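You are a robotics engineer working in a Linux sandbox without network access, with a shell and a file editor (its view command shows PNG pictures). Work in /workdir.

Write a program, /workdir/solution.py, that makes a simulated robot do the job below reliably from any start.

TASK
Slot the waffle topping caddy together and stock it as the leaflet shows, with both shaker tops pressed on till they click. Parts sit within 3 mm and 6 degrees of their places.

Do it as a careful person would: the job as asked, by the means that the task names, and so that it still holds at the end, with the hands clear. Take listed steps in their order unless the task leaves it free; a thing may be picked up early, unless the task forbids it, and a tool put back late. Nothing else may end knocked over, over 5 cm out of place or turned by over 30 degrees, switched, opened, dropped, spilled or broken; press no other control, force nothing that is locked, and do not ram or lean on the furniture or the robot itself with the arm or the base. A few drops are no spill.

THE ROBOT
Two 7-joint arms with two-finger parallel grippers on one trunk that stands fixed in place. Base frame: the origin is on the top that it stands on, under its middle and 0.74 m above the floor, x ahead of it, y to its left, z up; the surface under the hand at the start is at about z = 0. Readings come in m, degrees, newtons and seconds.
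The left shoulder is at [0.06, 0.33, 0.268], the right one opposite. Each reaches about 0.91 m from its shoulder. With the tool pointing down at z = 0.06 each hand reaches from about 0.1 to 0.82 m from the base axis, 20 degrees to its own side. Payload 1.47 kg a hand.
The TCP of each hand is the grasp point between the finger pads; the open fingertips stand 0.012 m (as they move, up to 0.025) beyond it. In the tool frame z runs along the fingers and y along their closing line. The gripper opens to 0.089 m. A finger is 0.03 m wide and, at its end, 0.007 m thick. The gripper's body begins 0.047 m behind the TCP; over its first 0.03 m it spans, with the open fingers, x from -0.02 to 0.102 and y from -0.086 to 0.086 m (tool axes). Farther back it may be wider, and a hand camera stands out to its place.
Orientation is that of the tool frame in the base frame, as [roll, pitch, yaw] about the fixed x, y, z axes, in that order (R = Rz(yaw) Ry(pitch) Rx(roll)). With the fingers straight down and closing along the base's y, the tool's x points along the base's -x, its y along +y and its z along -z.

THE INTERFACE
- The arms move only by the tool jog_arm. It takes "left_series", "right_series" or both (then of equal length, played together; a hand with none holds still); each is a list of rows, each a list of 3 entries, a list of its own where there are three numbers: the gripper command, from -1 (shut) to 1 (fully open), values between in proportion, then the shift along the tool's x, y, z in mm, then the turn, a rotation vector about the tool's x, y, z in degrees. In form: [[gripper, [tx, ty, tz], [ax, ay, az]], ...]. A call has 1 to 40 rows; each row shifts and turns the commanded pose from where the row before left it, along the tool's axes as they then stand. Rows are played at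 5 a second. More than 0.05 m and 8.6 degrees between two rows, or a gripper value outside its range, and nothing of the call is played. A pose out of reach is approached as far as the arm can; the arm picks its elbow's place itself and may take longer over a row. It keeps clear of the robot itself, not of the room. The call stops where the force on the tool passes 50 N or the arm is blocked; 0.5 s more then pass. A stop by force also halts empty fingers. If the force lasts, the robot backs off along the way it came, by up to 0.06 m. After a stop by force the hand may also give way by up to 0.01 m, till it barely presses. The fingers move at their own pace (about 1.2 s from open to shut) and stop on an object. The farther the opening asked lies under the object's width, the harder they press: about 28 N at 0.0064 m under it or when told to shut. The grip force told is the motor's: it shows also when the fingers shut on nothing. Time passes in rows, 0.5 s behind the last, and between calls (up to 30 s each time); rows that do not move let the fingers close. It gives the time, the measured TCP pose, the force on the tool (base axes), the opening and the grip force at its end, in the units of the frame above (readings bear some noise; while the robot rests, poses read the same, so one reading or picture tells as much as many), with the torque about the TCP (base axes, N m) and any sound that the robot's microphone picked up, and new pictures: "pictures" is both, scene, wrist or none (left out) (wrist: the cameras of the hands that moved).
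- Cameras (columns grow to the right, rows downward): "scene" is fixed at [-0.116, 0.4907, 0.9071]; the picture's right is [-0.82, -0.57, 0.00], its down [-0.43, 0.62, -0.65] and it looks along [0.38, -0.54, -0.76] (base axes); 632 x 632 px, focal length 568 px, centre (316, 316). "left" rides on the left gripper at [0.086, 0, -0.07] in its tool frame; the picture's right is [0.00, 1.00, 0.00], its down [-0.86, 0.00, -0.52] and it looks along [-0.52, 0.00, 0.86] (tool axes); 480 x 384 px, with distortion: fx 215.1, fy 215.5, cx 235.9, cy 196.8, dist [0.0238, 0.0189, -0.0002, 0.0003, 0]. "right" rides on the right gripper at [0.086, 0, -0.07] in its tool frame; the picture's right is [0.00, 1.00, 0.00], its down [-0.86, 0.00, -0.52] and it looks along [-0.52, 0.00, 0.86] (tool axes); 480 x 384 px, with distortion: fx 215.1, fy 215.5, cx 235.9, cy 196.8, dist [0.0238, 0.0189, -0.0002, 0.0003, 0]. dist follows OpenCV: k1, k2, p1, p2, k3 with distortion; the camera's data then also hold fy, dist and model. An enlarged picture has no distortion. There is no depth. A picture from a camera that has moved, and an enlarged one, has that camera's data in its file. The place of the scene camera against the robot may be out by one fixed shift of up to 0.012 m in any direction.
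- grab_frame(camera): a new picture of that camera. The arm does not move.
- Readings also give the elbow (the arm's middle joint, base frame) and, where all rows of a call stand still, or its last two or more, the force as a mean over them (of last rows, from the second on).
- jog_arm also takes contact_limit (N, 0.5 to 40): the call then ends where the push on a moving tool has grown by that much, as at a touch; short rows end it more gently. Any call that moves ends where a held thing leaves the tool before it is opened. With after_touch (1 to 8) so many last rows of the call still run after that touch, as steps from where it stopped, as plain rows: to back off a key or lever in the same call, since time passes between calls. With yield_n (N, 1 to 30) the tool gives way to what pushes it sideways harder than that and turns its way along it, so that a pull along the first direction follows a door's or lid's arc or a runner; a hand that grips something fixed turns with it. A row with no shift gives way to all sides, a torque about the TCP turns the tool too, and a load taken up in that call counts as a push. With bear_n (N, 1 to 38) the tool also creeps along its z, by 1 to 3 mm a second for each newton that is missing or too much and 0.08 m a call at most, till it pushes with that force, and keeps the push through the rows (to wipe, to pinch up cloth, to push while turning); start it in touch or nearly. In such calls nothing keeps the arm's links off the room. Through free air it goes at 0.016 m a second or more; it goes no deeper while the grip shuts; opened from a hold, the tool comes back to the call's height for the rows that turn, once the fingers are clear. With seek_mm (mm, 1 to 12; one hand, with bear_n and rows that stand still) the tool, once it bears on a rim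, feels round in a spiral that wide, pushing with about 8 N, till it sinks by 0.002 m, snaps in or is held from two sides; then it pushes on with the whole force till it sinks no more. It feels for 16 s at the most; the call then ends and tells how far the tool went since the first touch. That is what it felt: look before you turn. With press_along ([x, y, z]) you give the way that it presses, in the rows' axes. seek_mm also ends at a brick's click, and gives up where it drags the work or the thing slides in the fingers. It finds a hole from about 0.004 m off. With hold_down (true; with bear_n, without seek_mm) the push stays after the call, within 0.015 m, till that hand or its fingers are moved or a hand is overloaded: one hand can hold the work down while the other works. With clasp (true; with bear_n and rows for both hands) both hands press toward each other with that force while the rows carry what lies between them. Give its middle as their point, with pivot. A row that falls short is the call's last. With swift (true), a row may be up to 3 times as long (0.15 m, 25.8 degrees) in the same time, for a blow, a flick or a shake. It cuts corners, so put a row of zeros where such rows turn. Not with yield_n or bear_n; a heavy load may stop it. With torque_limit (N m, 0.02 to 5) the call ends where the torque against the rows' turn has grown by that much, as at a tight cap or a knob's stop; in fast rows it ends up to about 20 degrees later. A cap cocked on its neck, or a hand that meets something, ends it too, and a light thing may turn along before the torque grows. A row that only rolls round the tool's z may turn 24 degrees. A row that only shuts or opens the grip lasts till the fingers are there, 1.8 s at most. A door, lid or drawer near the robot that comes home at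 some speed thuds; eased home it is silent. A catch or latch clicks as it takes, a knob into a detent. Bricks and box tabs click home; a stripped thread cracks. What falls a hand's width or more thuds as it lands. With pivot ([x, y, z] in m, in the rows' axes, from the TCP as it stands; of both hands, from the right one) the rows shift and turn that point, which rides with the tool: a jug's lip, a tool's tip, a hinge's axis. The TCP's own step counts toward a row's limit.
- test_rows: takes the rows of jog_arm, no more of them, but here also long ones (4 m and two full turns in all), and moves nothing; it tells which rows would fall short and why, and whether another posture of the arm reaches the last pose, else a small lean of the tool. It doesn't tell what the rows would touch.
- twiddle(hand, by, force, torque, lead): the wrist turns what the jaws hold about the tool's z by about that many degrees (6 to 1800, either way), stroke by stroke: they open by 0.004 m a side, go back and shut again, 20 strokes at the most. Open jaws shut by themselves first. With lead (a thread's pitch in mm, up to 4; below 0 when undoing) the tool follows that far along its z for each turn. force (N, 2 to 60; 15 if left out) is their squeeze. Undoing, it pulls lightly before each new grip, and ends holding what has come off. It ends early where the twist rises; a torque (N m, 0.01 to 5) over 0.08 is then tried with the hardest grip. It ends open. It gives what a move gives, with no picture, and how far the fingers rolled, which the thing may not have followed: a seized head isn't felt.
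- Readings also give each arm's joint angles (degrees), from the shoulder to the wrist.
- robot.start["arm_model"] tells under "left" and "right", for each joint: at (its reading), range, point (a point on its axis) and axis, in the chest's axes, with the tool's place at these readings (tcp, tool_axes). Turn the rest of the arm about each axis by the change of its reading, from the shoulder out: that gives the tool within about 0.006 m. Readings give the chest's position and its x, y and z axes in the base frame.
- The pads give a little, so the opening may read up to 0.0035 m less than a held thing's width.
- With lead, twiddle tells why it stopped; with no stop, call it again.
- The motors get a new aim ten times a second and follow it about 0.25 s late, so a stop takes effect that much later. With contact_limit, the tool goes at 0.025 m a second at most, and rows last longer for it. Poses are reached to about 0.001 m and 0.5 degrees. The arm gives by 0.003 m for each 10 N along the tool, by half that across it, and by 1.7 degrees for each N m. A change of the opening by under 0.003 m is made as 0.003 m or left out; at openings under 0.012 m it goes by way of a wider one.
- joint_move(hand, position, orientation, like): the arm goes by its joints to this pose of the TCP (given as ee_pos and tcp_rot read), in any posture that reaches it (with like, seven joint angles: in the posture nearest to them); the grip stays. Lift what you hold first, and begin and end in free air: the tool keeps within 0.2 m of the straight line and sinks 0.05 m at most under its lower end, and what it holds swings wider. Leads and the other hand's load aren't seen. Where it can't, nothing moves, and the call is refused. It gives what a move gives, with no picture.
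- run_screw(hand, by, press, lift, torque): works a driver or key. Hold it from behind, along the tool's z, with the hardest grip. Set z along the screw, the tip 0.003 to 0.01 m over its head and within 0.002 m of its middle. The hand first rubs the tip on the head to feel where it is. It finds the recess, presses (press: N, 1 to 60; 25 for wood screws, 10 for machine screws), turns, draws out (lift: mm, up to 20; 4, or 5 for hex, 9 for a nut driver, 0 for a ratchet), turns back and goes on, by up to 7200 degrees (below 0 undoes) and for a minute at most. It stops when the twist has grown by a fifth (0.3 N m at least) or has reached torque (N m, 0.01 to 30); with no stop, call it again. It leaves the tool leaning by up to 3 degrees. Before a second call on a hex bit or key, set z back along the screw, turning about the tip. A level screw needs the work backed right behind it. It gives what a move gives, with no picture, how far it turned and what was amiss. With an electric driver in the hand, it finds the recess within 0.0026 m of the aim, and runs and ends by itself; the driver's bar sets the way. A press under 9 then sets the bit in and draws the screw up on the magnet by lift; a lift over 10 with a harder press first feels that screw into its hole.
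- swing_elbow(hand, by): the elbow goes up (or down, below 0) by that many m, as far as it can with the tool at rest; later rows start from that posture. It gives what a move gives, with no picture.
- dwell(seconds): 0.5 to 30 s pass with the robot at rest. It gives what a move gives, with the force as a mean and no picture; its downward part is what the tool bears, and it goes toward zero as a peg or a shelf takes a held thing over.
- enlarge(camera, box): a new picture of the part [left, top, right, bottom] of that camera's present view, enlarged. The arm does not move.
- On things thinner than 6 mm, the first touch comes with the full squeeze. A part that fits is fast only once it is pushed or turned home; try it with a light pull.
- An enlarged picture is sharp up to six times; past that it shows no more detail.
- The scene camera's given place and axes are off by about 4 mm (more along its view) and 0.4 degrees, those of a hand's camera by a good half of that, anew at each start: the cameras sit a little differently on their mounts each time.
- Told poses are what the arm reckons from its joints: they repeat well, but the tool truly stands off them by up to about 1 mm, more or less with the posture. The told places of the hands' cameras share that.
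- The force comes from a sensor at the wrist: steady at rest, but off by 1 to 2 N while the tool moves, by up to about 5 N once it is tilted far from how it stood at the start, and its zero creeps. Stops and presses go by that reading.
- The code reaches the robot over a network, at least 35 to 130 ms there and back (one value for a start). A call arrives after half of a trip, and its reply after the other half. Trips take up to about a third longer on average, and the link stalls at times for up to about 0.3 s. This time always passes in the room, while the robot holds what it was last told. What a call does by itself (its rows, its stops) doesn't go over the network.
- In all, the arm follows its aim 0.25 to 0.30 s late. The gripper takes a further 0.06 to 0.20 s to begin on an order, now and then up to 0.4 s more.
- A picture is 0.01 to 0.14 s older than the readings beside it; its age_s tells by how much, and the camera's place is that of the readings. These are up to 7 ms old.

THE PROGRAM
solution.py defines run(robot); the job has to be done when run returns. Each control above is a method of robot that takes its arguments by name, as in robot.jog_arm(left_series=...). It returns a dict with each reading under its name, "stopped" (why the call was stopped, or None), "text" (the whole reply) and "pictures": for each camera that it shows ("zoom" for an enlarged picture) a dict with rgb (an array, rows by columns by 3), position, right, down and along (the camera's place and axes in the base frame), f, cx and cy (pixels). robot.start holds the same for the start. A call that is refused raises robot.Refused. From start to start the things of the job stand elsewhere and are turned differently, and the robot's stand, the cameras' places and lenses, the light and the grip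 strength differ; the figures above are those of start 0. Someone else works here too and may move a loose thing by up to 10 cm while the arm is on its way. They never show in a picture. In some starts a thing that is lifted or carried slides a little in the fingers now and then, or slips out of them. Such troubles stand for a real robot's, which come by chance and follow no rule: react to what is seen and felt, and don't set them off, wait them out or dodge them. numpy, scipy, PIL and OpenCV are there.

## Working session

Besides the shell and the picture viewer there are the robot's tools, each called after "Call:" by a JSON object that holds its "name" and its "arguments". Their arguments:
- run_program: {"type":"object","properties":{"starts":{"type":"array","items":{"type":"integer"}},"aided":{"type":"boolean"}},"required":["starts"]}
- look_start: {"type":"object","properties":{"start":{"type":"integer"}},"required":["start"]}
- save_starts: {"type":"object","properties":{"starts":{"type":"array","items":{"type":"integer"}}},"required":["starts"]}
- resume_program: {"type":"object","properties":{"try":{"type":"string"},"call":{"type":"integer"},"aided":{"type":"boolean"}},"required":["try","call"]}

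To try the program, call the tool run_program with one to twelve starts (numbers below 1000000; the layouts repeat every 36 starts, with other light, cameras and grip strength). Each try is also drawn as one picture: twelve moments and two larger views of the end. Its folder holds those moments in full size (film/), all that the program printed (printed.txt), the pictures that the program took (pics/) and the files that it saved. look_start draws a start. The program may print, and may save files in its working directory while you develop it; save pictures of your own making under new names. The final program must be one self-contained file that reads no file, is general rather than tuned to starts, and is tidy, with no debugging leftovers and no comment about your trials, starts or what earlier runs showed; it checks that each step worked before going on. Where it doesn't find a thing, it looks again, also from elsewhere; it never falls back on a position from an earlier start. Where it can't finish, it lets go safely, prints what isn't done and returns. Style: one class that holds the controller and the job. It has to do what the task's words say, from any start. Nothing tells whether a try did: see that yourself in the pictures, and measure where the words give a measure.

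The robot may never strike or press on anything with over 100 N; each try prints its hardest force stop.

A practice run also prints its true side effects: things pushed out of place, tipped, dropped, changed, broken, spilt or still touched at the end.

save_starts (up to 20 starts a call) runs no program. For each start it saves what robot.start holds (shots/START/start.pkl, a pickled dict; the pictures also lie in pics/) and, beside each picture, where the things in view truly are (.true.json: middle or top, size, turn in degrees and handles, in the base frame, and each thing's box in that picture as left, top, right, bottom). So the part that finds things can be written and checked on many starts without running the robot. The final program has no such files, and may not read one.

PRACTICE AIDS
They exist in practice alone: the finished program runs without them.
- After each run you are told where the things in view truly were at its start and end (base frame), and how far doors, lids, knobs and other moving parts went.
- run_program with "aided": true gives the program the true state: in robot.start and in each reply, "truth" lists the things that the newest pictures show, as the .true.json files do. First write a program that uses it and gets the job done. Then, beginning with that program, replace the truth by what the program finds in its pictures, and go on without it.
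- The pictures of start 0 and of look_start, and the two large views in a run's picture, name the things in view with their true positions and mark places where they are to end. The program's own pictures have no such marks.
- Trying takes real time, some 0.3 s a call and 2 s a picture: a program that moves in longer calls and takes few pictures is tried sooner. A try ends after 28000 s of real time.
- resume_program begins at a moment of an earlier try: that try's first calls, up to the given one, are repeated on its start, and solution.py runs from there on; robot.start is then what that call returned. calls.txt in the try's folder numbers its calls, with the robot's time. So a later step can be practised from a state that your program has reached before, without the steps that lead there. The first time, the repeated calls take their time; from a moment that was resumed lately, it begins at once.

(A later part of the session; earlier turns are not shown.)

```bash
cd /workdir; cat src/30_see.py
```

```text
    # ------------------------------------------------------------------ seeing

    @staticmethod
    def camera_pose(picture):
        pose = frame(*1000 * np.array(picture["position"]))
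        pose[:3, :3] = Rotation.from_matrix(np.array([picture[axis] for axis in ("right", "down", "along")]).T).as_matrix()
        return pose

    def look(self, hand, points=None):
        """An undistorted picture from a hand's camera, enlarged as far as keeps the given points in it."""
        lens = self.robot.start["pictures"][hand]
        size = np.array(lens["rgb"].shape[1::-1])
        low, high = np.zeros(2), size
        if points is not None:
            seen = carried(inverse(self.tool(hand) @ self.mount[hand]), points)
            pixels = np.clip(lens["f"] * seen[:, :2] / np.maximum(seen[:, 2:], 1) + (lens["cx"], lens["cy"]), 0, size)
            half = size / 2 * np.clip(np.max(np.ptp(pixels, axis=0) / size), 1 / 6, 1)
            middle = np.clip((pixels.min(0) + pixels.max(0)) / 2, half, size - half)
            low, high = middle - half, middle + half
        picture = self.robot.enlarge(camera=hand, box=[int(round(v)) for v in (*low, *high)])["pictures"]["zoom"]
        return self.view(hand, picture)

    def view(self, hand, picture):
        told = self.camera_pose(picture)
        return SimpleNamespace(hand=hand, rgb=np.asarray(picture["rgb"], np.float32), told=told, tool=told @ inverse(self.mount[hand]),
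                               gap=self.gap(hand), f=picture["f"], centre=np.array([picture["cx"], picture["cy"]]) - 0.5)

    def camera(self, view):
        return view.told @ self.mount_error[view.hand]

    @staticmethod
    def pixels(view, seen):
        """Where points of the camera's frame lie in a view."""
        return view.f * seen[..., :2] / np.maximum(seen[..., 2:], 1) + view.centre

    @staticmethod
    def sample(image, pixels):
        pixels = pixels.astype(np.float32)
        return cv2.remap(image, pixels[..., 0], pixels[..., 1], cv2.INTER_LINEAR, borderMode=cv2.BORDER_REPLICATE)

    def glares(self, hand):
        """Whether a camera shows the grey table so bright that pale things lose their colour and half of their edges."""
        return self.table_colour[hand].max() > np.log(215)

    def likeness(self, hand, rgb, colour, faint=False):
        """How well pixels match a colour, or a faint shade of it, from 0 to 1; colours are taken against the table's."""
        logs = np.log(rgb + 4) - self.table_colour[hand]
        light, chroma = logs[..., 1], logs[..., ::2] - logs[..., 1:2]
        saturation = norm(chroma, axis=-1)
        if colour == "table":
            return ramp(saturation, 0.11, 0.06) * ramp(light, -0.8, -0.55) * ramp(light, 0.36, 0.24)
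        if colour == "white":
            return ramp(norm(chroma - (0.035, -0.055), axis=-1), 0.11, 0.07) * ramp(light, 0.1, 0.32)
        if colour == "cream":
            return ramp(norm(chroma - (0.04, -0.08), axis=-1), 0.07, 0.04) * ramp(light, -0.1, 0.15)
        hue, tolerance, least, most = COLOURS[colour]
        if faint:
            tolerance, least = 1.3 * tolerance, 0.17
        off = np.abs(wrapped(np.degrees(np.arctan2(chroma[..., 1], chroma[..., 0])) - hue))
        return ramp(off, 1.3 * tolerance, 0.8 * tolerance) * ramp(saturation, 0.7 * least, 1.1 * least) * ramp(saturation, 1.1 * most, 0.9 * most)

    @staticmethod
    @lru_cache
    def edges(kind):
        """Points along the edges of a thing, each with its direction and the normals of the two faces that meet there."""
        if kind in PLATES:
            thickness, half = PLATES[kind]
            outline = [(-x, z) for x, z in half] + half[::-1]
            rings = np.array([[(x, y, z) for x, z in outline] for y in (-thickness / 2, thickness / 2)], float)
        else:
            angles = np.radians(np.arange(0, 360, 8))
            rings = np.array([np.c_[r * np.cos(angles), r * np.sin(angles), 0 * angles + z] for r, z in PROFILES[kind]])
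        following = np.roll(rings, -1, axis=1)
        cap = np.broadcast_to(rings[-1].mean(0) - rings[0].mean(0), rings[:1].shape)
        faces = np.concatenate([-cap, np.cross(following - rings, np.roll(rings, -1, axis=0) - rings)[:-1], cap])
        faces /= norm(faces, axis=-1, keepdims=True)
        sides = faces[1:-1]
        lines = np.concatenate([np.stack([following, rings, faces[:-1], faces[1:]], 2).reshape(-1, 4, 3),
                                np.stack([rings[:-1], rings[1:], np.roll(sides, 1, axis=1), sides], 2).reshape(-1, 4, 3)])
        if kind == "base":
            corners = np.array([(x * INNER_X, y * INNER_Y, RIM) for x, y in ((1, 1), (-1, 1), (-1, -1), (1, -1))])
            inner = [(b, a, (0, 0, 1), np.cross((0, 0, 1), b - a) / norm(b - a)) for a, b in zip(corners, np.roll(corners, -1, 0))]
            lines = np.concatenate([lines, inner])
        found = []
        for start, end, one, other in lines:
            length = norm(end - start)
            count = max(int(length / (1.2 if length < 20 and kind in PLATES else 3)), 1) * bool(start[0] or end[0])
            found += [(start + (end - start) * (i + 0.5) / count, (end - start) / length, one, other) for i in range(count)]
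        return np.array(found)

    @staticmethod
    @lru_cache
    def section(kind):
        """A map, four cells to the mm, of the half outline of a thing."""
        half = PLATES[kind][1] if kind in PLATES else PROFILES[kind]
        corners = np.rint(4 * (np.array([(0, half[0][1]), *half, (0, half[-1][1])]) + (0, 1))).astype(np.int32)
        return cv2.erode(cv2.fillPoly(np.zeros((560, 560), np.uint8), [corners], 1), np.ones((3, 3))) > 0

    def within(self, kind, points):
        """Which points of a thing's own frame lie inside it."""
        x, y, z = np.moveaxis(points, -1, 0)
        cells = np.clip(np.rint(4 * np.array([z + 1, np.abs(x) if kind in PLATES else np.hypot(x, y)])), 0, 559).astype(int)
        return self.section(kind)[tuple(cells)] & (kind in ROUND or np.abs(y) < PLATES[kind][0] / 2 - 0.3)

    def hidden(self, view, thing, pose, points):
        """Which points of a thing are hidden in a view by the gripper, by other things or by the thing itself."""
        eye = carried(inverse(pose), self.camera(view)[:3, 3])
        rays = points[:, None] + np.linspace(0.1, 1, 30)[:, None] ** 2 * (eye - points)[:, None]
        x, y, z = np.moveaxis(carried(inverse(view.tool) @ pose, rays), -1, 0)
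        outward = np.abs(y) - view.gap / 2
        ends = tip_reach(view.gap) + 3 - 36 * (outward > 15) - 0.6 * np.maximum(outward - 15, 0)
        covered = (np.abs(x) < 18) & (outward > -1.5) & (z < ends) | (x < 40) & (z < -42)
        covered |= (carried(pose, rays)[..., 2] < height_of("rest")) & (thing.colour == "wood" and not fallen(pose))
        prisms = self.prisms((thing.name, "rest"), near=(carried(pose, (0, 0, 0)), 350))
        beside, above = self.separation(carried(pose, rays).reshape(-1, 3), prisms)
        covered |= (np.maximum(beside, above) < -0.5).any(1).reshape(x.shape)
        return (covered | self.within(thing.kind, rays) & (thing.kind != "base")).any(1)

    def measure(self, view, thing, pose, reach):
        """Finds the edges of the picture that lie within reach of a thing's edges, square to them."""
        camera = self.camera(view)
        points, along, one, other = self.edges(thing.kind).transpose(1, 0, 2)
        sight = carried(inverse(pose), camera[:3, 3]) - points
        front = np.stack([np.sum(sight * one, 1), np.sum(sight * other, 1)]) > 0
        bend = np.sum(one * other, 1, keepdims=True)
        inner = (thing.kind == "base") & np.all(np.abs(points[:, :2]) < (99, 63), 1)
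        outline = (front[0] != front[1]) | inner
        crease = front.all(0) & (bend[:, 0] < 0.9) & (thing.kind != "base")
        to_camera = inverse(camera) @ pose
        at = self.pixels(view, carried(to_camera, points))
        keep = (outline | crease) & (np.sum(np.cross(one, other) * along, 1) > 0)
        keep &= np.all((at > 4) & (at < np.array(view.rgb.shape[1::-1]) - 5), 1)
        keep[keep] = ~self.hidden(view, thing, pose, points[keep])
        if keep.sum() < 8:
            return None
        inward = np.where(front[0, :, None], bend * one - other, bend * other - one)[keep]
        points, at, outline = points[keep], at[keep], outline[keep]
        tangent = self.pixels(view, carried(to_camera, points + along[keep])) - at
        length = norm(tangent, axis=1, keepdims=True)
        tangent /= length + 1e-9
        normal = tangent[:, ::-1] * (1, -1)
        normal *= -np.sign(np.sum(normal * (self.pixels(view, carried(to_camera, points + inward)) - at), 1, keepdims=True))
        scale = view.f / np.median(carried(to_camera, points)[:, 2])
        steps = np.arange(-int(reach * scale) - 6, int(reach * scale) + 7)
        smooth = cv2.GaussianBlur(view.rgb ** 2, (0, 0), 0.7)
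        line = at[:, None] + steps[:, None] * normal[:, None]
        linear = np.mean([self.sample(smooth, line + side * tangent[:, None]) for side in (-2, -1, 0, 1, 2)], 0)
        profile = np.sqrt(linear)
        slope = norm(np.roll(linear, -1, 1) - np.roll(linear, 1, 1), axis=2)
        before, after = np.roll(slope, 1, 1), np.roll(slope, -1, 1)
        contrast = 75 * slope / ((profile.mean(2) + 5) * (profile.mean(2) + 50))
        strength = contrast ** 2 / (contrast ** 2 + 60) * (slope >= before) * (slope > after)
        strength[:, :3] = strength[:, -3:] = 0
        if thing.colour in COLOURS:
            glare, light = ramp(profile[..., 0], 244, 252), np.log(profile.mean(2) + 4)
            like = np.maximum(self.likeness(view.hand, profile, thing.colour, faint=True), glare * (thing.colour == "wood"))
            darker = ramp(np.roll(light, 3, 1) - np.roll(light, -3, 1), 0.05, 0.3)
            gate = np.roll(like, 2, 1) * np.where(outline[:, None], np.maximum(1 - np.roll(like, -3, 1), darker), 0.7)
            strength *= np.maximum(gate, 0.6 * (thing.kind in ROUND))
        offset = steps + np.clip((after - before) / (2 * (2 * slope - before - after) + 1e-6), -0.5, 0.5)
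        return SimpleNamespace(view=view, points=points, at=at, normal=normal, scale=scale, steps=steps, offset=offset,
                               strength=strength, weight=ramp(length[:, 0] / scale, 0, 0.6))

    def match(self, views, thing, placing, spread, search=True):
        """Fits a thing's edges to views.

        placing(values) gives the thing's pose and the error of the camera's mount; spread tells how far each
        value may be from zero. Returns the values and the share of the edges that was found.
        """
        spread, values, quality = np.array(spread, float), np.zeros(len(spread)), 0.0

        def moved(m, trial):
            pose, error = placing(trial)
            return np.sum((self.pixels(m.view, carried(inverse(m.view.told @ error) @ pose, m.points)) - m.at) * m.normal, 1)

        for window in ((None, 1.5, 0.7, 0.4) if search else (3.0, 3.0, 1.5, 0.7, 0.4)):
            reach = 2 * spread.max() if window is None else 3 * window
            measured = [m for m in (self.measure(view, thing, placing(values)[0], reach) for view in views) if m]
            if not measured:
                return values, 0.0
            rates = [np.stack([moved(m, values + step) - moved(m, values) for step in np.eye(len(values)) / 10], 1) * 10 for m in measured]
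            if window is None:
                values = self.best_on_grid(measured, rates, spread)
                continue
            change = np.zeros(len(values))
            for _ in range(5):
                normal, pull, found = np.diag(3 / spread ** 2), -3 * (values / spread ** 2), []
                for m, rate in zip(measured, rates):
                    sigma = max(window * m.scale, 0.9)
                    miss = m.offset - (moved(m, values) + rate @ change)[:, None]
                    support = m.strength * np.exp(-(miss / sigma) ** 2 / 2)
                    best = np.arange(len(miss)), support.argmax(1)
                    weight = m.weight * support[best] / sigma ** 2
                    normal += rate.T @ (rate * weight[:, None])
                    pull += rate.T @ (weight * (miss[best] + rate @ change))
                    found.append(np.c_[support[best] * m.weight, m.weight])
                change = np.linalg.solve(normal, pull)
            values = values + change
            quality = np.divide(*np.vstack(found).sum(0))
        return values, quality

    @staticmethod
    def best_on_grid(measured, rates, spread):
        """The values within their spread at which the most edges are met."""
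        travel = np.sqrt(np.mean(np.vstack([rate / m.scale for m, rate in zip(measured, rates)]) ** 2, 0))
        axes = [np.linspace(-s, s, 2 * min(int(s * t / 0.7) + 1, 10) + 1) for s, t in zip(spread, travel)]
        grid = np.stack(np.meshgrid(*axes), -1).reshape(-1, len(spread))
        score = np.zeros(len(grid))
        for m, rate in zip(measured, rates):
            width = 2 * int(0.7 * m.scale) + 1
            near = cv2.GaussianBlur(cv2.dilate(m.strength, np.ones((1, width))), (2 * width + 1, 1), 0) * m.weight[:, None]
            index = np.clip(np.rint(grid @ rate.T).astype(int) - m.steps[0], 0, len(m.steps) - 1)
            score += near[np.arange(len(near)), index].sum(1)
        return grid[np.argmax(score * (1 - 0.03 * np.sum((grid / spread) ** 2, 1)))]

    def match_holes(self, view, thing, placing, spread):
        """Fits the ring of holes in a shaker top to a view, as match does with edges."""
        spread = np.array(spread, float)

        def on_face(values, pixels):
            camera = inverse(placing(values)[0] @ frame(z=height_of(thing.kind))) @ self.camera(view)
            rays = np.c_[(pixels - view.centre) / view.f, np.ones(len(pixels))] @ camera[:3, :3].T
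            return camera[:2, 3] - rays[:, :2] * camera[2, 3] / rays[:, 2:]

        size = view.f / norm(carried(placing(0 * spread)[0], (0, 0, height_of(thing.kind))) - view.told[:3, 3])
        light = np.log(view.rgb.mean(2) + 4)
        spots = cv2.GaussianBlur(light, (0, 0), 1.4 * size) - cv2.GaussianBlur(light, (0, 0), 0.5 * size)
        rows, columns = np.nonzero((spots > 0.05) & (spots == cv2.dilate(spots, np.ones((2 * int(1.2 * size) + 1,) * 2))))
        dy, dx = np.gradient(spots)
        bends = np.c_[np.gradient(dx, axis=1)[rows, columns], np.gradient(dy, axis=0)[rows, columns]]
        pixels = np.c_[columns, rows] - np.clip(np.c_[dx[rows, columns], dy[rows, columns]] / np.minimum(bends, -1e-6), -1, 1)
        pixels = pixels[(bends.max(1) < 0.2 * bends.min(1)) & (norm(on_face(0 * spread, pixels), axis=1) < 2 * spread.max() + 12)]
        if len(pixels) < 7:
            return 0 * spread, 0.0
        places = on_face(0 * spread, pixels)
        middles = box_points(*[(-2 * spread.max(), 2 * spread.max())] * 2, (0, 0), 0.5)[::2, :2]
        misses = np.abs(norm(places - middles[:, None], axis=2) - HOLE_RING)
        ring = pixels[misses[np.exp(-misses ** 2).sum(1).argmax()] < 1.3]
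        if len(ring) < 7:
            return 0 * spread, 0.0

        def residuals(values):
            holes = on_face(values, ring) @ (1, 1j)
            phase = np.mean(np.exp(12j * np.angle(holes)))
            return np.r_[np.abs(holes) - HOLE_RING, np.angle(np.exp(12j * np.angle(holes)) / phase) * HOLE_RING / 12, 0.05 * values / spread]

        values = least_squares(lambda v: np.r_[residuals(v)[:len(ring)], 0.05 * v / spread], 0 * spread, loss="soft_l1", f_scale=0.2).x
        fit = least_squares(residuals, values, loss="cauchy", f_scale=0.15)
        count = np.sum(np.hypot(*fit.fun[:2 * len(ring)].reshape(2, -1)) < 0.5)
        return fit.x, count / 12 * (count >= 7)

    def refine(self, views, thing, spread, pivot):
        """A thing's pose from views and how well it fits; spread gives its play along and about the axes of a pivot."""
        free = np.flatnonzero(spread)

        def placing(values):
            return pivot @ nudge(values @ np.eye(6)[free]) @ inverse(pivot) @ thing.pose, self.mount_error[views[0].hand]

        if thing.kind in ("top", "capped") and len(views) == 1 and not fallen(thing.pose):
            values, quality = self.match_holes(views[0], thing, placing, np.array(spread)[free])
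        else:
            values, quality = self.match(views, thing, placing, np.array(spread)[free], search=len(free) < 6)
        return placing(values)[0], quality * (1 + self.glares(views[0].hand))

    def look_at(self, hand, thing, margin=12):
        """A picture that is filled by a thing and a margin round it."""
        length, width = np.max([(abs(x) + a + r, abs(y) + b + r) for x, y, a, b, r, _ in PRISMS[thing.kind]], 0) + margin
        return self.look(hand, carried(thing.pose, box_points((-length, length), (-width, width), (0, height_of(thing.kind)), 999)))

    def locate(self, hand, thing, shift=10.0, spin=4.0):
        """Brings the pose of a thing that may have been shifted up to date, and tells whether the thing was there."""
        spread = (shift, shift, 7 * (hand not in self.calibrated), 0, 0, spin * (thing.kind not in ROUND or fallen(thing.pose)))
        pivot = frame(*middle_of(thing.kind, thing.pose), bearing(thing.pose[:, int(thing.kind in ROUND)]))
        pose, quality = self.refine([self.look_at(hand, thing, shift + 6)], thing, spread, pivot)
        if quality < GOOD_FIT[thing.kind] * (0.7 if fallen(pose) else 1):
            return False
        self.note(thing, at_height(pose, thing.pose[2, 3]))
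        return True

    def see_load(self, hand):
        """The pose in which a hand's camera sees its load, which may have slid and tipped in the fingers, or None."""
        thing = self.load[hand]
        view, pivot = self.look_at(hand, thing), thing.pose @ frame(z=GRIPS[thing.kind][2])
        best, least = None, GOOD_FIT[thing.kind]
        for sag, slide, pitch, odds in ((0, 6, 2, 1), (0, 12, 12, 0.76), (16, 10, 20, 0.72)):
            spread = (slide, 1, slide + 2, 0, pitch, 0.5 * (thing.kind not in ROUND))
            pose, quality = self.refine([view], posed(thing, shifted(thing.pose, z=-sag)), spread, pivot)
            if odds * quality >= least:
                best, least = pose, odds * quality
        return best

    def measure_grasp(self, hand):
        """How the hand holds its load just now: the tool's pose in the frame of the thing."""
        thing, pose = self.load[hand], self.see_load(hand)
        thing.pose = shifted(thing.pose, z=-20) if pose is None else pose @ inverse(thing.distortion)
        grasp = inverse(thing.pose) @ self.tool(hand)
        if pose is None or norm(rotation_vector(inverse(grasp) @ thing.held.grasp)) > 14:
            raise RuntimeError(f"the {thing.name} sits askew in the {hand} hand")
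        return grasp

    def calibrate(self, hand):
        """Finds how a hand's camera truly sits, from views of the base from many sides and heights."""
        base = self.things["base"]
        azimuth, _, _ = self.polar(hand, base.pose)
        over = frame(*base.pose[:2, 3], 250, azimuth)
        poses = [over @ frame(yaw=twist) @ pointing_down(0) for twist in (-120, -60, 0, 60, 120)]
        poses += [at_height(pose, 130) for pose in poses[::-1]]
        poses = [pose for pose in poses if self.strain(hand, pose) < 6
                 and self.clearance(carried(pose, self.hand_points(20)), self.prisms()) > 20]
        if len(poses) < 3:
            return
        self.use(hand)
        self.overlook(hand, base.pose)
        self.opening[hand], views = 20, []
        for pose in poses:
            way = self.way_to(hand, pose)
            if self.reaches(hand, way):
                self.go(hand, way)
                if not views and not self.locate(hand, base):
                    self.search(base)
                    return
                views.append(self.look_at(hand, base))

        def placing(values):
            return base.pose @ frame(*values[:2], 0, values[2]), self.mount_error[hand] @ nudge(values[3:])

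        for _ in range(3 * (len(views) >= 3)):
            values, quality = self.match(views, base, placing, (5, 5, 2, 3, 3, 3, 0.3, 0.3, 0.3), search=False)
            base.pose, self.mount_error[hand] = placing(values)
        if len(views) >= 3 and quality >= GOOD_FIT["base"]:
            self.calibrated.append(hand)
        else:
            self.mount_error[hand] = np.eye(4)
```

```bash
cd /workdir; cat src/40_find.py
```

```text
    # ----------------------------------------------------------------- finding

    def trust(self, view):
        """How much each pixel of a view tells: nothing where the gripper is, and most straight down."""
        rows, columns = np.indices(view.rgb.shape[:2])
        rays = np.dstack([columns - view.centre[0], rows - view.centre[1], 0 * rows + view.f])
        trust = (np.minimum(rays @ view.told[2, :3] / norm(rays, axis=2), 0) ** 2).astype(np.float32)
        for part in self.gripper_parts(view.gap):
            outline = self.pixels(view, carried(inverse(view.told) @ view.tool, part))
            cv2.fillConvexPoly(trust, cv2.convexHull(outline.astype(np.int32)), 0)
        return cv2.erode(trust, np.ones((9, 9)))

    def homography(self, view, height, area):
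        """Maps the cells of a level plane over an area, which is given by its corners, to the pixels of a view."""
        plane = inverse(self.camera(view)) @ frame(*area[0], height)
        lens = np.array([[view.f, 0, view.centre[0]], [0, view.f, view.centre[1]], [0, 0, 1]])
        return lens @ plane[:3, [0, 1, 3]] * (MAP_STEP, MAP_STEP, 1)

    def flatten(self, view, image, height, area):
        """An image of a view as it falls on a level plane."""
        size = [round(side / MAP_STEP) + 1 for side in np.subtract(area[1], area[0])]
        return cv2.warpPerspective(image.astype(np.float32), self.homography(view, height, area), size, flags=cv2.INTER_LINEAR | cv2.WARP_INVERSE_MAP)

    def learn_table_colour(self, hand, views):
        """Takes the commonest colour in front of the robot for that of the table."""
        samples = []
        for view in views:
            flat = self.flatten(view, np.dstack([np.log(view.rgb + 4), self.trust(view)]), 0, ((60, -420), (440, 420)))
            samples.append(flat[cv2.erode(flat[..., 3], np.ones((3, 3))) > 0.3, :3])
        samples = np.vstack(samples)
        middle = np.median(samples, 0)
        for width in (0.15, 0.08, 0.05):
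            off = samples - middle
            middle = np.median(samples[(np.ptp(off, axis=1) < width) & (np.abs(off[:, 1]) < 0.5)], 0)
        self.table_colour[hand] = middle.astype(np.float32)

    def colour_maps(self, views, colour, heights, area):
        """For each height, a map of the share of the views that show a colour there."""
        images = [np.dstack([self.likeness(v.hand, v.rgb, colour), np.ones(v.rgb.shape[:2])]) * self.trust(v)[..., None] for v in views]
        sums = [sum(self.flatten(view, image, height, area) for view, image in zip(views, images)) for height in heights]
        return [total[..., 0] / (total[..., 1] + 0.15) for total in sums]

    def circle_map(self, views, radius, height, area):
        """A map of how clearly the views show a level circle round each point."""
        total = 0
        for view in views:
            flat = self.flatten(view, np.dstack([np.log(cv2.GaussianBlur(view.rgb, (0, 0), 0.8).mean(2) + 4), self.trust(view)]), height, area)
            dy, dx = np.gradient(flat[..., 0])
            trust = cv2.erode(flat[..., 1], np.ones((3, 3)))
            weight = trust / (dx ** 2 + dy ** 2 + 0.02 ** 2)
            total += np.dstack([(dx ** 2 - dy ** 2) * weight, 2 * dx * dy * weight, trust])
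        y, x = np.mgrid[-9:10, -9:10] * MAP_STEP
        ring, angle = ramp(np.abs(np.hypot(x, y) - radius), 6, 2), 2 * np.arctan2(y, x)
        return sum(cv2.filter2D(total[..., i] / (total[..., 2] + 0.15), -1, ring * wave(angle) / ring.sum())
                   for i, wave in enumerate((np.cos, np.sin)))

    def candidates(self, views, thing, area, foot=0.0):
        """The likeliest poses for a standing thing: its layers show its colour, bare table is round it, and nothing else stands there."""
        layers = np.array([(x, y, 1, 0, *rest) for x, y, *rest in PATTERNS[thing.kind]], float)
        heights = layers[:, -1] + foot
        table = self.colour_maps(views, "table", [0], area)[0]
        maps = self.colour_maps(views, thing.colour, heights, area)
        if thing.kind == "bottle":
            maps[-1:] = self.colour_maps(views, "white", heights[-1:], area)
        extent = int(np.max(np.hypot(layers[:, 4], np.abs(layers[:, 1]) + layers[:, 5]) + layers[:, 6] + 35) / MAP_STEP)
        y, x = np.mgrid[-extent:extent + 1, -extent:extent + 1] * MAP_STEP
        best, best_yaw = np.zeros_like(table), np.zeros_like(table)
        for yaw in [0] if thing.kind in ROUND else range(-120, -59, 3) if thing.kind == "leaflet" else range(-180, 0, 4):
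            beside, _ = self.separation(carried(frame(yaw=-yaw), np.c_[x.ravel(), y.ravel(), 0 * x.ravel()]), layers)
            beside = beside.T.reshape(-1, *x.shape)
            around = (beside.min(0) > 8) * (beside.min(0) < 32) * 1.0
            around /= around.sum()
            masks = [mask / mask.sum() - around * (thing.colour != "table") for mask in ramp(beside, 2, -2)]
            score = np.prod([np.maximum(cv2.filter2D(layer, -1, mask), 0.02) for layer, mask in zip(maps, masks)], 0) ** (1 / len(maps))
            if thing.kind == "top":
                score = ramp(score, 0.2, 0.6) * self.circle_map(views, layers[0, -2], heights[0], area)
            score *= ramp(cv2.filter2D(table, -1, around), 0.1, 0.45)
            best_yaw[score > best] = yaw
            best = np.maximum(best, score)
        places = map_places(best.shape, area)
        likely = best > 0.15
        contents = [part.name for part in self.things.values() if part.placed and thing.kind == "base"]
        room = self.separation(places[likely], self.prisms((thing.name, "rest", *contents)))[0].min(1)
        best[likely] *= room > np.max(layers[:, 5] + layers[:, 6]) + (20 if thing.kind == "divider" else -8)
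        found = []
        while best.max() > 0.15 and len(found) < 5:
            row, column = np.unravel_index(best.argmax(), best.shape)
            found.append(frame(*places[row, column, :2], foot, best_yaw[row, column]))
            cv2.circle(best, (int(column), int(row)), extent * 2 // 3, 0, -1)
        return found

    def colour_volume(self, views, thing, colour, area):
        """How far the views speak for (1) or against (-1) a colour at each cell over an area, where no known thing hides it."""
        heights = np.arange(0, 200, MAP_STEP)
        shape = self.flatten(views[0], views[0].rgb, 0, area).shape[:2]
        spots = map_places(shape, area).reshape(-1, 3)
        unlike = [other.name for other in self.things.values() if other.colour != colour]
        reliefs = np.dstack([self.relief(spots, self.prisms((thing.name, *without)), 4, 3).reshape(shape) for without in ((), unlike)])
        votes = weights = 0
        for view in views:
            ground = np.zeros((*view.rgb.shape[:2], 2))
            for height in heights:
                met = cv2.warpPerspective(reliefs, self.homography(view, height, area), view.rgb.shape[1::-1], flags=cv2.INTER_NEAREST) > height
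                ground[met] = height
            vote = 2 * self.likeness(view.hand, view.rgb, colour) - 1
            vote = np.where((ground[..., 1] > 0) & (ground[..., 1] >= ground[..., 0]), np.minimum(vote, 0.3), vote)
            image = np.dstack([vote, self.trust(view), ground[..., 0]])
            vote, trust, hiding = np.moveaxis([self.flatten(view, image, height, area) for height in heights], -1, 0)
            trust = trust * (hiding <= heights[:, None, None])
            votes, weights = votes + vote * trust, weights + trust
        return np.where(self.table_room(spots).reshape(shape) > 0, (votes - 0.1) / (weights + 0.2), -1)

    def probes(self, kind, count):
        """Points in and round a thing, in its own frame, which of them lie inside it, and which of those in a white band."""
        corners = self.edges(kind)[:, 0]
        points = np.random.default_rng(0).uniform(corners.min(0) - 12, corners.max(0) + 12, (count, 3)) * (1, kind in ROUND, 1)
        inside = self.within(kind, points)
        return points, inside, inside & np.any([(low < points[:, 2]) & (points[:, 2] < high) for low, high in WHITE_BANDS.get(kind, [])], 0)

    def fallen_candidates(self, views, thing, area):
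        """The likeliest poses for a thing that may lie any way up: its inside shows its colours and its surroundings don't."""
        chance, middle = np.random.default_rng(0), np.array([0, 0, height_of(thing.kind) / 2])
        points, inside, white = self.probes(thing.kind, 500)
        weight = np.where(inside, 1 / inside.sum(), -0.5 / (~inside).sum())
        volume = np.array([self.colour_volume(views, thing, colour, area).T for colour in (thing.colour, "white")])
        volume = np.pad(volume, [(0, 0)] + [(1, 1)] * 3, constant_values=-1)
        origin = np.r_[area[0], 0] - MAP_STEP

        def rating(places, spins):
            placed = places[:, None] + (points - middle) @ spins.transpose(0, 2, 1)
            cells = np.clip(np.rint((placed - origin) / MAP_STEP).astype(int), (0, 0, 1), np.array(volume.shape[1:]) - 1)
            sunk = np.maximum(-placed[:, inside, 2].min(1), 0)
            return volume[(white.astype(int), *np.moveaxis(cells, -1, 0))] @ weight - sunk / 40

        odds = np.exp(8 * volume[0].ravel())
        places = origin + MAP_STEP * np.transpose(np.unravel_index(chance.choice(odds.size, 6000, p=odds / odds.sum()), volume[0].shape))
        spins = Rotation.from_quat(chance.normal(size=(len(places), 4))).as_matrix()
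        scores = rating(places, spins)
        for size, count in zip(np.geomspace(12, 0.8, 150), np.geomspace(1500, 60, 150).astype(int)):
            places, spins, scores = (array[np.argsort(-scores)[:count]] for array in (places, spins, scores))
            moves = chance.normal(0, size, (2, count, 3)) * chance.random((2, count, 1))
            trial = places + moves[0], spins @ Rotation.from_rotvec(moves[1] / 35).as_matrix()
            rated = rating(*trial)
            better = rated > scores
            places[better], spins[better], scores[better] = trial[0][better], trial[1][better], rated[better]
        found = []
        for index in np.argsort(-scores):
            pose = frame(*places[index]) @ turn(*rotation_vector(spins[index])) @ frame(*-middle)
            if all(norm(pose[:3, 3] - other[:3, 3]) > 12 for other in found):
                found.append(pose)
        return found[:3]

    def colour_fit(self, views, thing):
        """The share of a thing's skin that shows the colour that it should."""
        points, inside, white = self.probes(thing.kind, 2500)
        agreement = [0]
        for view in views:
            near_side = np.sign(carried(inverse(thing.pose), view.told[:3, 3])[1])
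            skin = points[inside] + (0, near_side * (PLATES[thing.kind][0] / 2 if thing.kind in PLATES else 0), 0)
            rgb = self.sample(view.rgb, self.pixels(view, carried(inverse(self.camera(view)) @ thing.pose, skin))[None])[0]
            right = np.abs(self.likeness(view.hand, rgb, thing.colour) - white[inside] * (thing.colour != "white"))
            agreement.extend(right[~self.hidden(view, thing, thing.pose, skin)])
        return np.mean(agreement)

    def upended(self, kind, pose):
        return pose @ frame(z=self.edges(kind)[:, 0, 2].max()) @ turn(0, 180, 0)

    def grounded(self, kind, pose):
        """A thing's pose brought down or up onto the floor under it, if that is near."""
        points = carried(pose, self.edges(kind)[:, 0])
        lowest = frame(*points[points[:, 2].argmin()])
        in_rest = np.all(np.abs((inverse(self.things["rest"].pose) @ pose)[:2, 3]) < 70) and not fallen(pose)
        drop = lowest[2, 3] - (FLOOR if self.in_caddy(lowest) else REST_FLOOR * in_rest)
        return shifted(pose, z=-drop * (drop < 6))

    def examine(self, views, thing, guesses):
        """The pose of a thing that fits close views best, starting from guesses, after how well it fits."""
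        def refit(spread):
            pose, quality = self.refine(views, trial, spread, frame(*middle_of(thing.kind, trial.pose)))
            trial.pose = pose @ frame(yaw=bearing(-pose[2]) * (thing.kind in ROUND))
            lowest = carried(pose, self.edges(thing.kind)[:, 0])[:, 2].min()
            return quality * (1 + pose[2, 2] / 12) * ramp(lowest, -12, -4)

        trial, fits = posed(thing, None), [(0.0, thing.pose)]
        for trial.pose in guesses if len(views) > 1 else []:
            for spread in ((10, 10, 12, 0, 0, 0), (8,) * 6, (8, 8, 8, 0, 0, 0)):
                refit(spread)
            fits.append((refit((8,) * 6) * self.colour_fit(views, trial), trial.pose))
            trial.pose = levelled(thing.kind, trial.pose)
            fits.append((1.1 * refit((3, 3, 4, 0, 0, 2)) * self.colour_fit(views, trial), trial.pose))
        return max(fits, key=lambda fit: fit[0])

    def overlook(self, hand, pose, twist=0.0):
        """Takes a hand high up, in front of the robot's mast, to where its camera looks down on a place."""
        azimuth, distance, _ = self.polar(hand, pose)
        azimuth, radius = MIRROR[hand] * min(MIRROR[hand] * azimuth, 80), np.clip(distance, 260, 480)
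        lean = -np.clip((distance - radius) / 8, 0, 25)
        return self.fly(hand, self.around_shoulder(hand, azimuth, radius, 370, twist) @ pointing_down(lean))

    def nearest_hand(self, pose):
        loaded = [hand for hand in HANDS if self.load[hand]]
        return min(loaded or HANDS, key=lambda hand: self.polar(hand, pose)[1] + 200 * (hand != self.hand))

    def find(self, thing, poses, aside=0.0):
        """Looks, from above or from aside, whether a thing is at one of some poses."""
        last_seen = thing.pose
        for pose in poses:
            self.note(thing, pose)
            self.use(self.nearest_hand(pose))
            if self.overlook(self.hand, shifted(pose, y=aside)) and self.locate(self.hand, thing, 14, 5):
                thing.lost = False
                return True
        self.note(thing, last_seen)
        return False

    def views_round(self, place, reach):
        """Views from all round of what lies within some reach of a place."""
        self.use(self.nearest_hand(frame(*place)))
        over = frame(*place, self.polar(self.hand, frame(*place))[0])
        corners = place + box_points((-reach, reach), (-reach, reach), (0, 0), 999)
        return [self.look(self.hand, corners) for x, y in VIEWPOINTS if self.overlook(self.hand, over @ frame(x, y))]

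    def trace(self, thing, guesses):
        """Examines the places of some guesses one after the other, and yields what examine tells of each."""
        while guesses:
            places = np.array([middle_of(thing.kind, pose) for pose in guesses])
            near = norm(places - places[0], axis=1) < 40
            views = self.views_round(places[0], max(height_of(thing.kind) / 2, PRISMS[thing.kind][0][2], 24) + 18)
            yield self.examine(views, thing, list(compress(guesses, near)))
            guesses = list(compress(guesses, ~near))

    def survey(self, swing=0.0):
        """Views of the whole table, from places swung round the shoulders by some angle; one camera stands in for a glaring one."""
        def sweep(hand, places):
            self.use(hand)
            return [self.look(hand) for azimuth, radius, lean in places
                    if self.fly(hand, self.around_shoulder(hand, azimuth + swing, radius, 420) @ pointing_down(lean))]

        views = {hand: sweep(hand, SURVEY[hand]) for hand in [hand for hand in HANDS if self.load[hand]] or HANDS}
        for hand in views.keys() - self.table_colour.keys():
            self.learn_table_colour(hand, views[hand])
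        for hand, other in (HANDS, HANDS[::-1]):
            if hand in views and self.glares(other):
                return views[hand] + sweep(hand, np.multiply(SURVEY_ACROSS, (MIRROR[hand], 1, 1)))
        return sum(views.values(), [])

    def search(self, thing):
        """Looks for a thing that has moved or fallen, round the place where it was last seen and then over the whole table."""
        x, y = thing.pose[:2, 3]
        anchor, seats = self.seats(thing)
        likely = [thing.pose]
        if thing is not anchor and apart(thing.pose, anchor.pose @ seats[0]) < 60:
            likely.append(anchor.pose @ seats[0])
        fits = [(0.0, thing.pose)]
        for area in (((x - 240, y - 240), (x + 240, y + 240)),) * 2 + (WORK_AREA,):
            self.wait(3)
            views = self.survey() if area is WORK_AREA else self.views_round((x, y, 0), 200)
            guesses = self.candidates(views, thing, area) if views else []
            if thing.kind in ("base", "top"):
                if self.find(thing, guesses + [pose for pose in likely if not fallen(pose)]):
                    return
                guesses = [self.upended("top", pose) for pose in guesses[:2] if thing.kind == "top"]
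            elif views:
                lying = self.fallen_candidates(views, thing, area)
                guesses = lying + [self.upended(thing.kind, pose) for pose in lying] + guesses[:2] + likely
            for fit in self.trace(thing, guesses):
                fits.append(fit)
                if fit[0] > SURE_FIT:
                    break
            if fits[-1][0] > SURE_FIT:
                break
        score, pose = max(fits, key=lambda fit: fit[0])
        if score < FAIR_FIT:
            raise RuntimeError(f"the {thing.name} can't be found")
        thing.pose, thing.lost = self.grounded(thing.kind, pose), False

    def recover(self, thing):
        """Finds a lost thing and the things round it, which it may have pushed; those in the caddy are checked later."""
        last_seen = thing.pose
        self.search(thing)
        for other in self.things.values():
            near = min(apart(other.pose, pose) for pose in (last_seen, thing.pose)) < 90 + sum(PRISMS[t.kind][0][2] for t in (thing, other))
            other.jolted |= near and other.placed
            if near and other is not thing and other.kind in GOOD_FIT and not other.placed and not self.find(other, [other.pose]):
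                with suppress(RuntimeError):
                    self.search(other)

    def take_stock(self):
        """Finds all parts, the leaflet and the bare table, and sets the cameras right."""
        wanted = [("base", "base", "brown", 0), ("board", "board", "wood", REST_FLOOR), *((name, "divider", "wood", REST_FLOOR) for name in DIVIDERS),
                  *((name, kind, colour, 0) for name, (kind, colour, _, _) in STOCK.items() if colour != "white"),
                  ("sign", "sign", "green", 0), ("sugar shaker", "shaker", "white", 0), *((name, "top", "table", 0) for name in TOPS)]
        for name, kind, colour, _ in [("leaflet", "leaflet", "cream", 0), *wanted]:
            self.add(name, kind, frame(), colour).lost = True
        views = []
        for side in (0, 1, -1):
            views += self.survey(11 * side)
            self.find_leaflet(views)
            for name, _, _, foot in wanted:
                if self.things[name].lost:
                    self.find(self.things[name], self.candidates(views, self.things[name], WORK_AREA, foot), 120 * side)
            missing = [name for name, _, _, _ in wanted if self.things[name].lost]
            if not missing:
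                break
        else:
            raise RuntimeError("not found: " + ", ".join(missing))
        first, second, board = (self.things[name] for name in (*DIVIDERS, "board"))
        if apart(first.pose, board.pose) < apart(second.pose, board.pose):
            first.pose, second.pose = second.pose, first.pose
        self.add("rest", "rest", at_height(second.pose, 0))
        self.map_table(views)
        for hand in sorted(HANDS, key=lambda hand: hand != self.hand):
            self.calibrate(hand)
        if not self.calibrated:
            raise RuntimeError("no camera gets a good view of the base")

    def find_leaflet(self, views):
        """Finds the leaflet, which leans back and faces the robot, so that the arms can keep clear of it."""
        leaflet, fits = self.things["leaflet"], []
        for pose in self.candidates(views, leaflet, ((300, -1100), (1000, 500))):
            page = pose @ frame(y=-98) @ turn(-29, 0, 0)
            found, quality = self.refine(views, posed(leaflet, page), (16, 16, 0, 0, 0, 5), pose)
            fits.append((quality, found @ inverse(page) @ pose))
        if fits:
            leaflet.pose, leaflet.lost = max(fits, key=lambda fit: fit[0])[1], False

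    def map_table(self, views):
        """Maps how far each place is from where the table ends or carries something that isn't part of the job."""
        table = self.colour_maps(views, "table", [0], WORK_AREA)[0] > 0.4
        beside, _ = self.separation(map_places(table.shape, WORK_AREA)[~table], self.prisms(("leaflet", "post", "left arm", "right arm")))
        table[~table] = beside.min(1) < 60
        self.bare_table = MAP_STEP * cv2.distanceTransform(table.astype(np.uint8), cv2.DIST_L2, 5)
```

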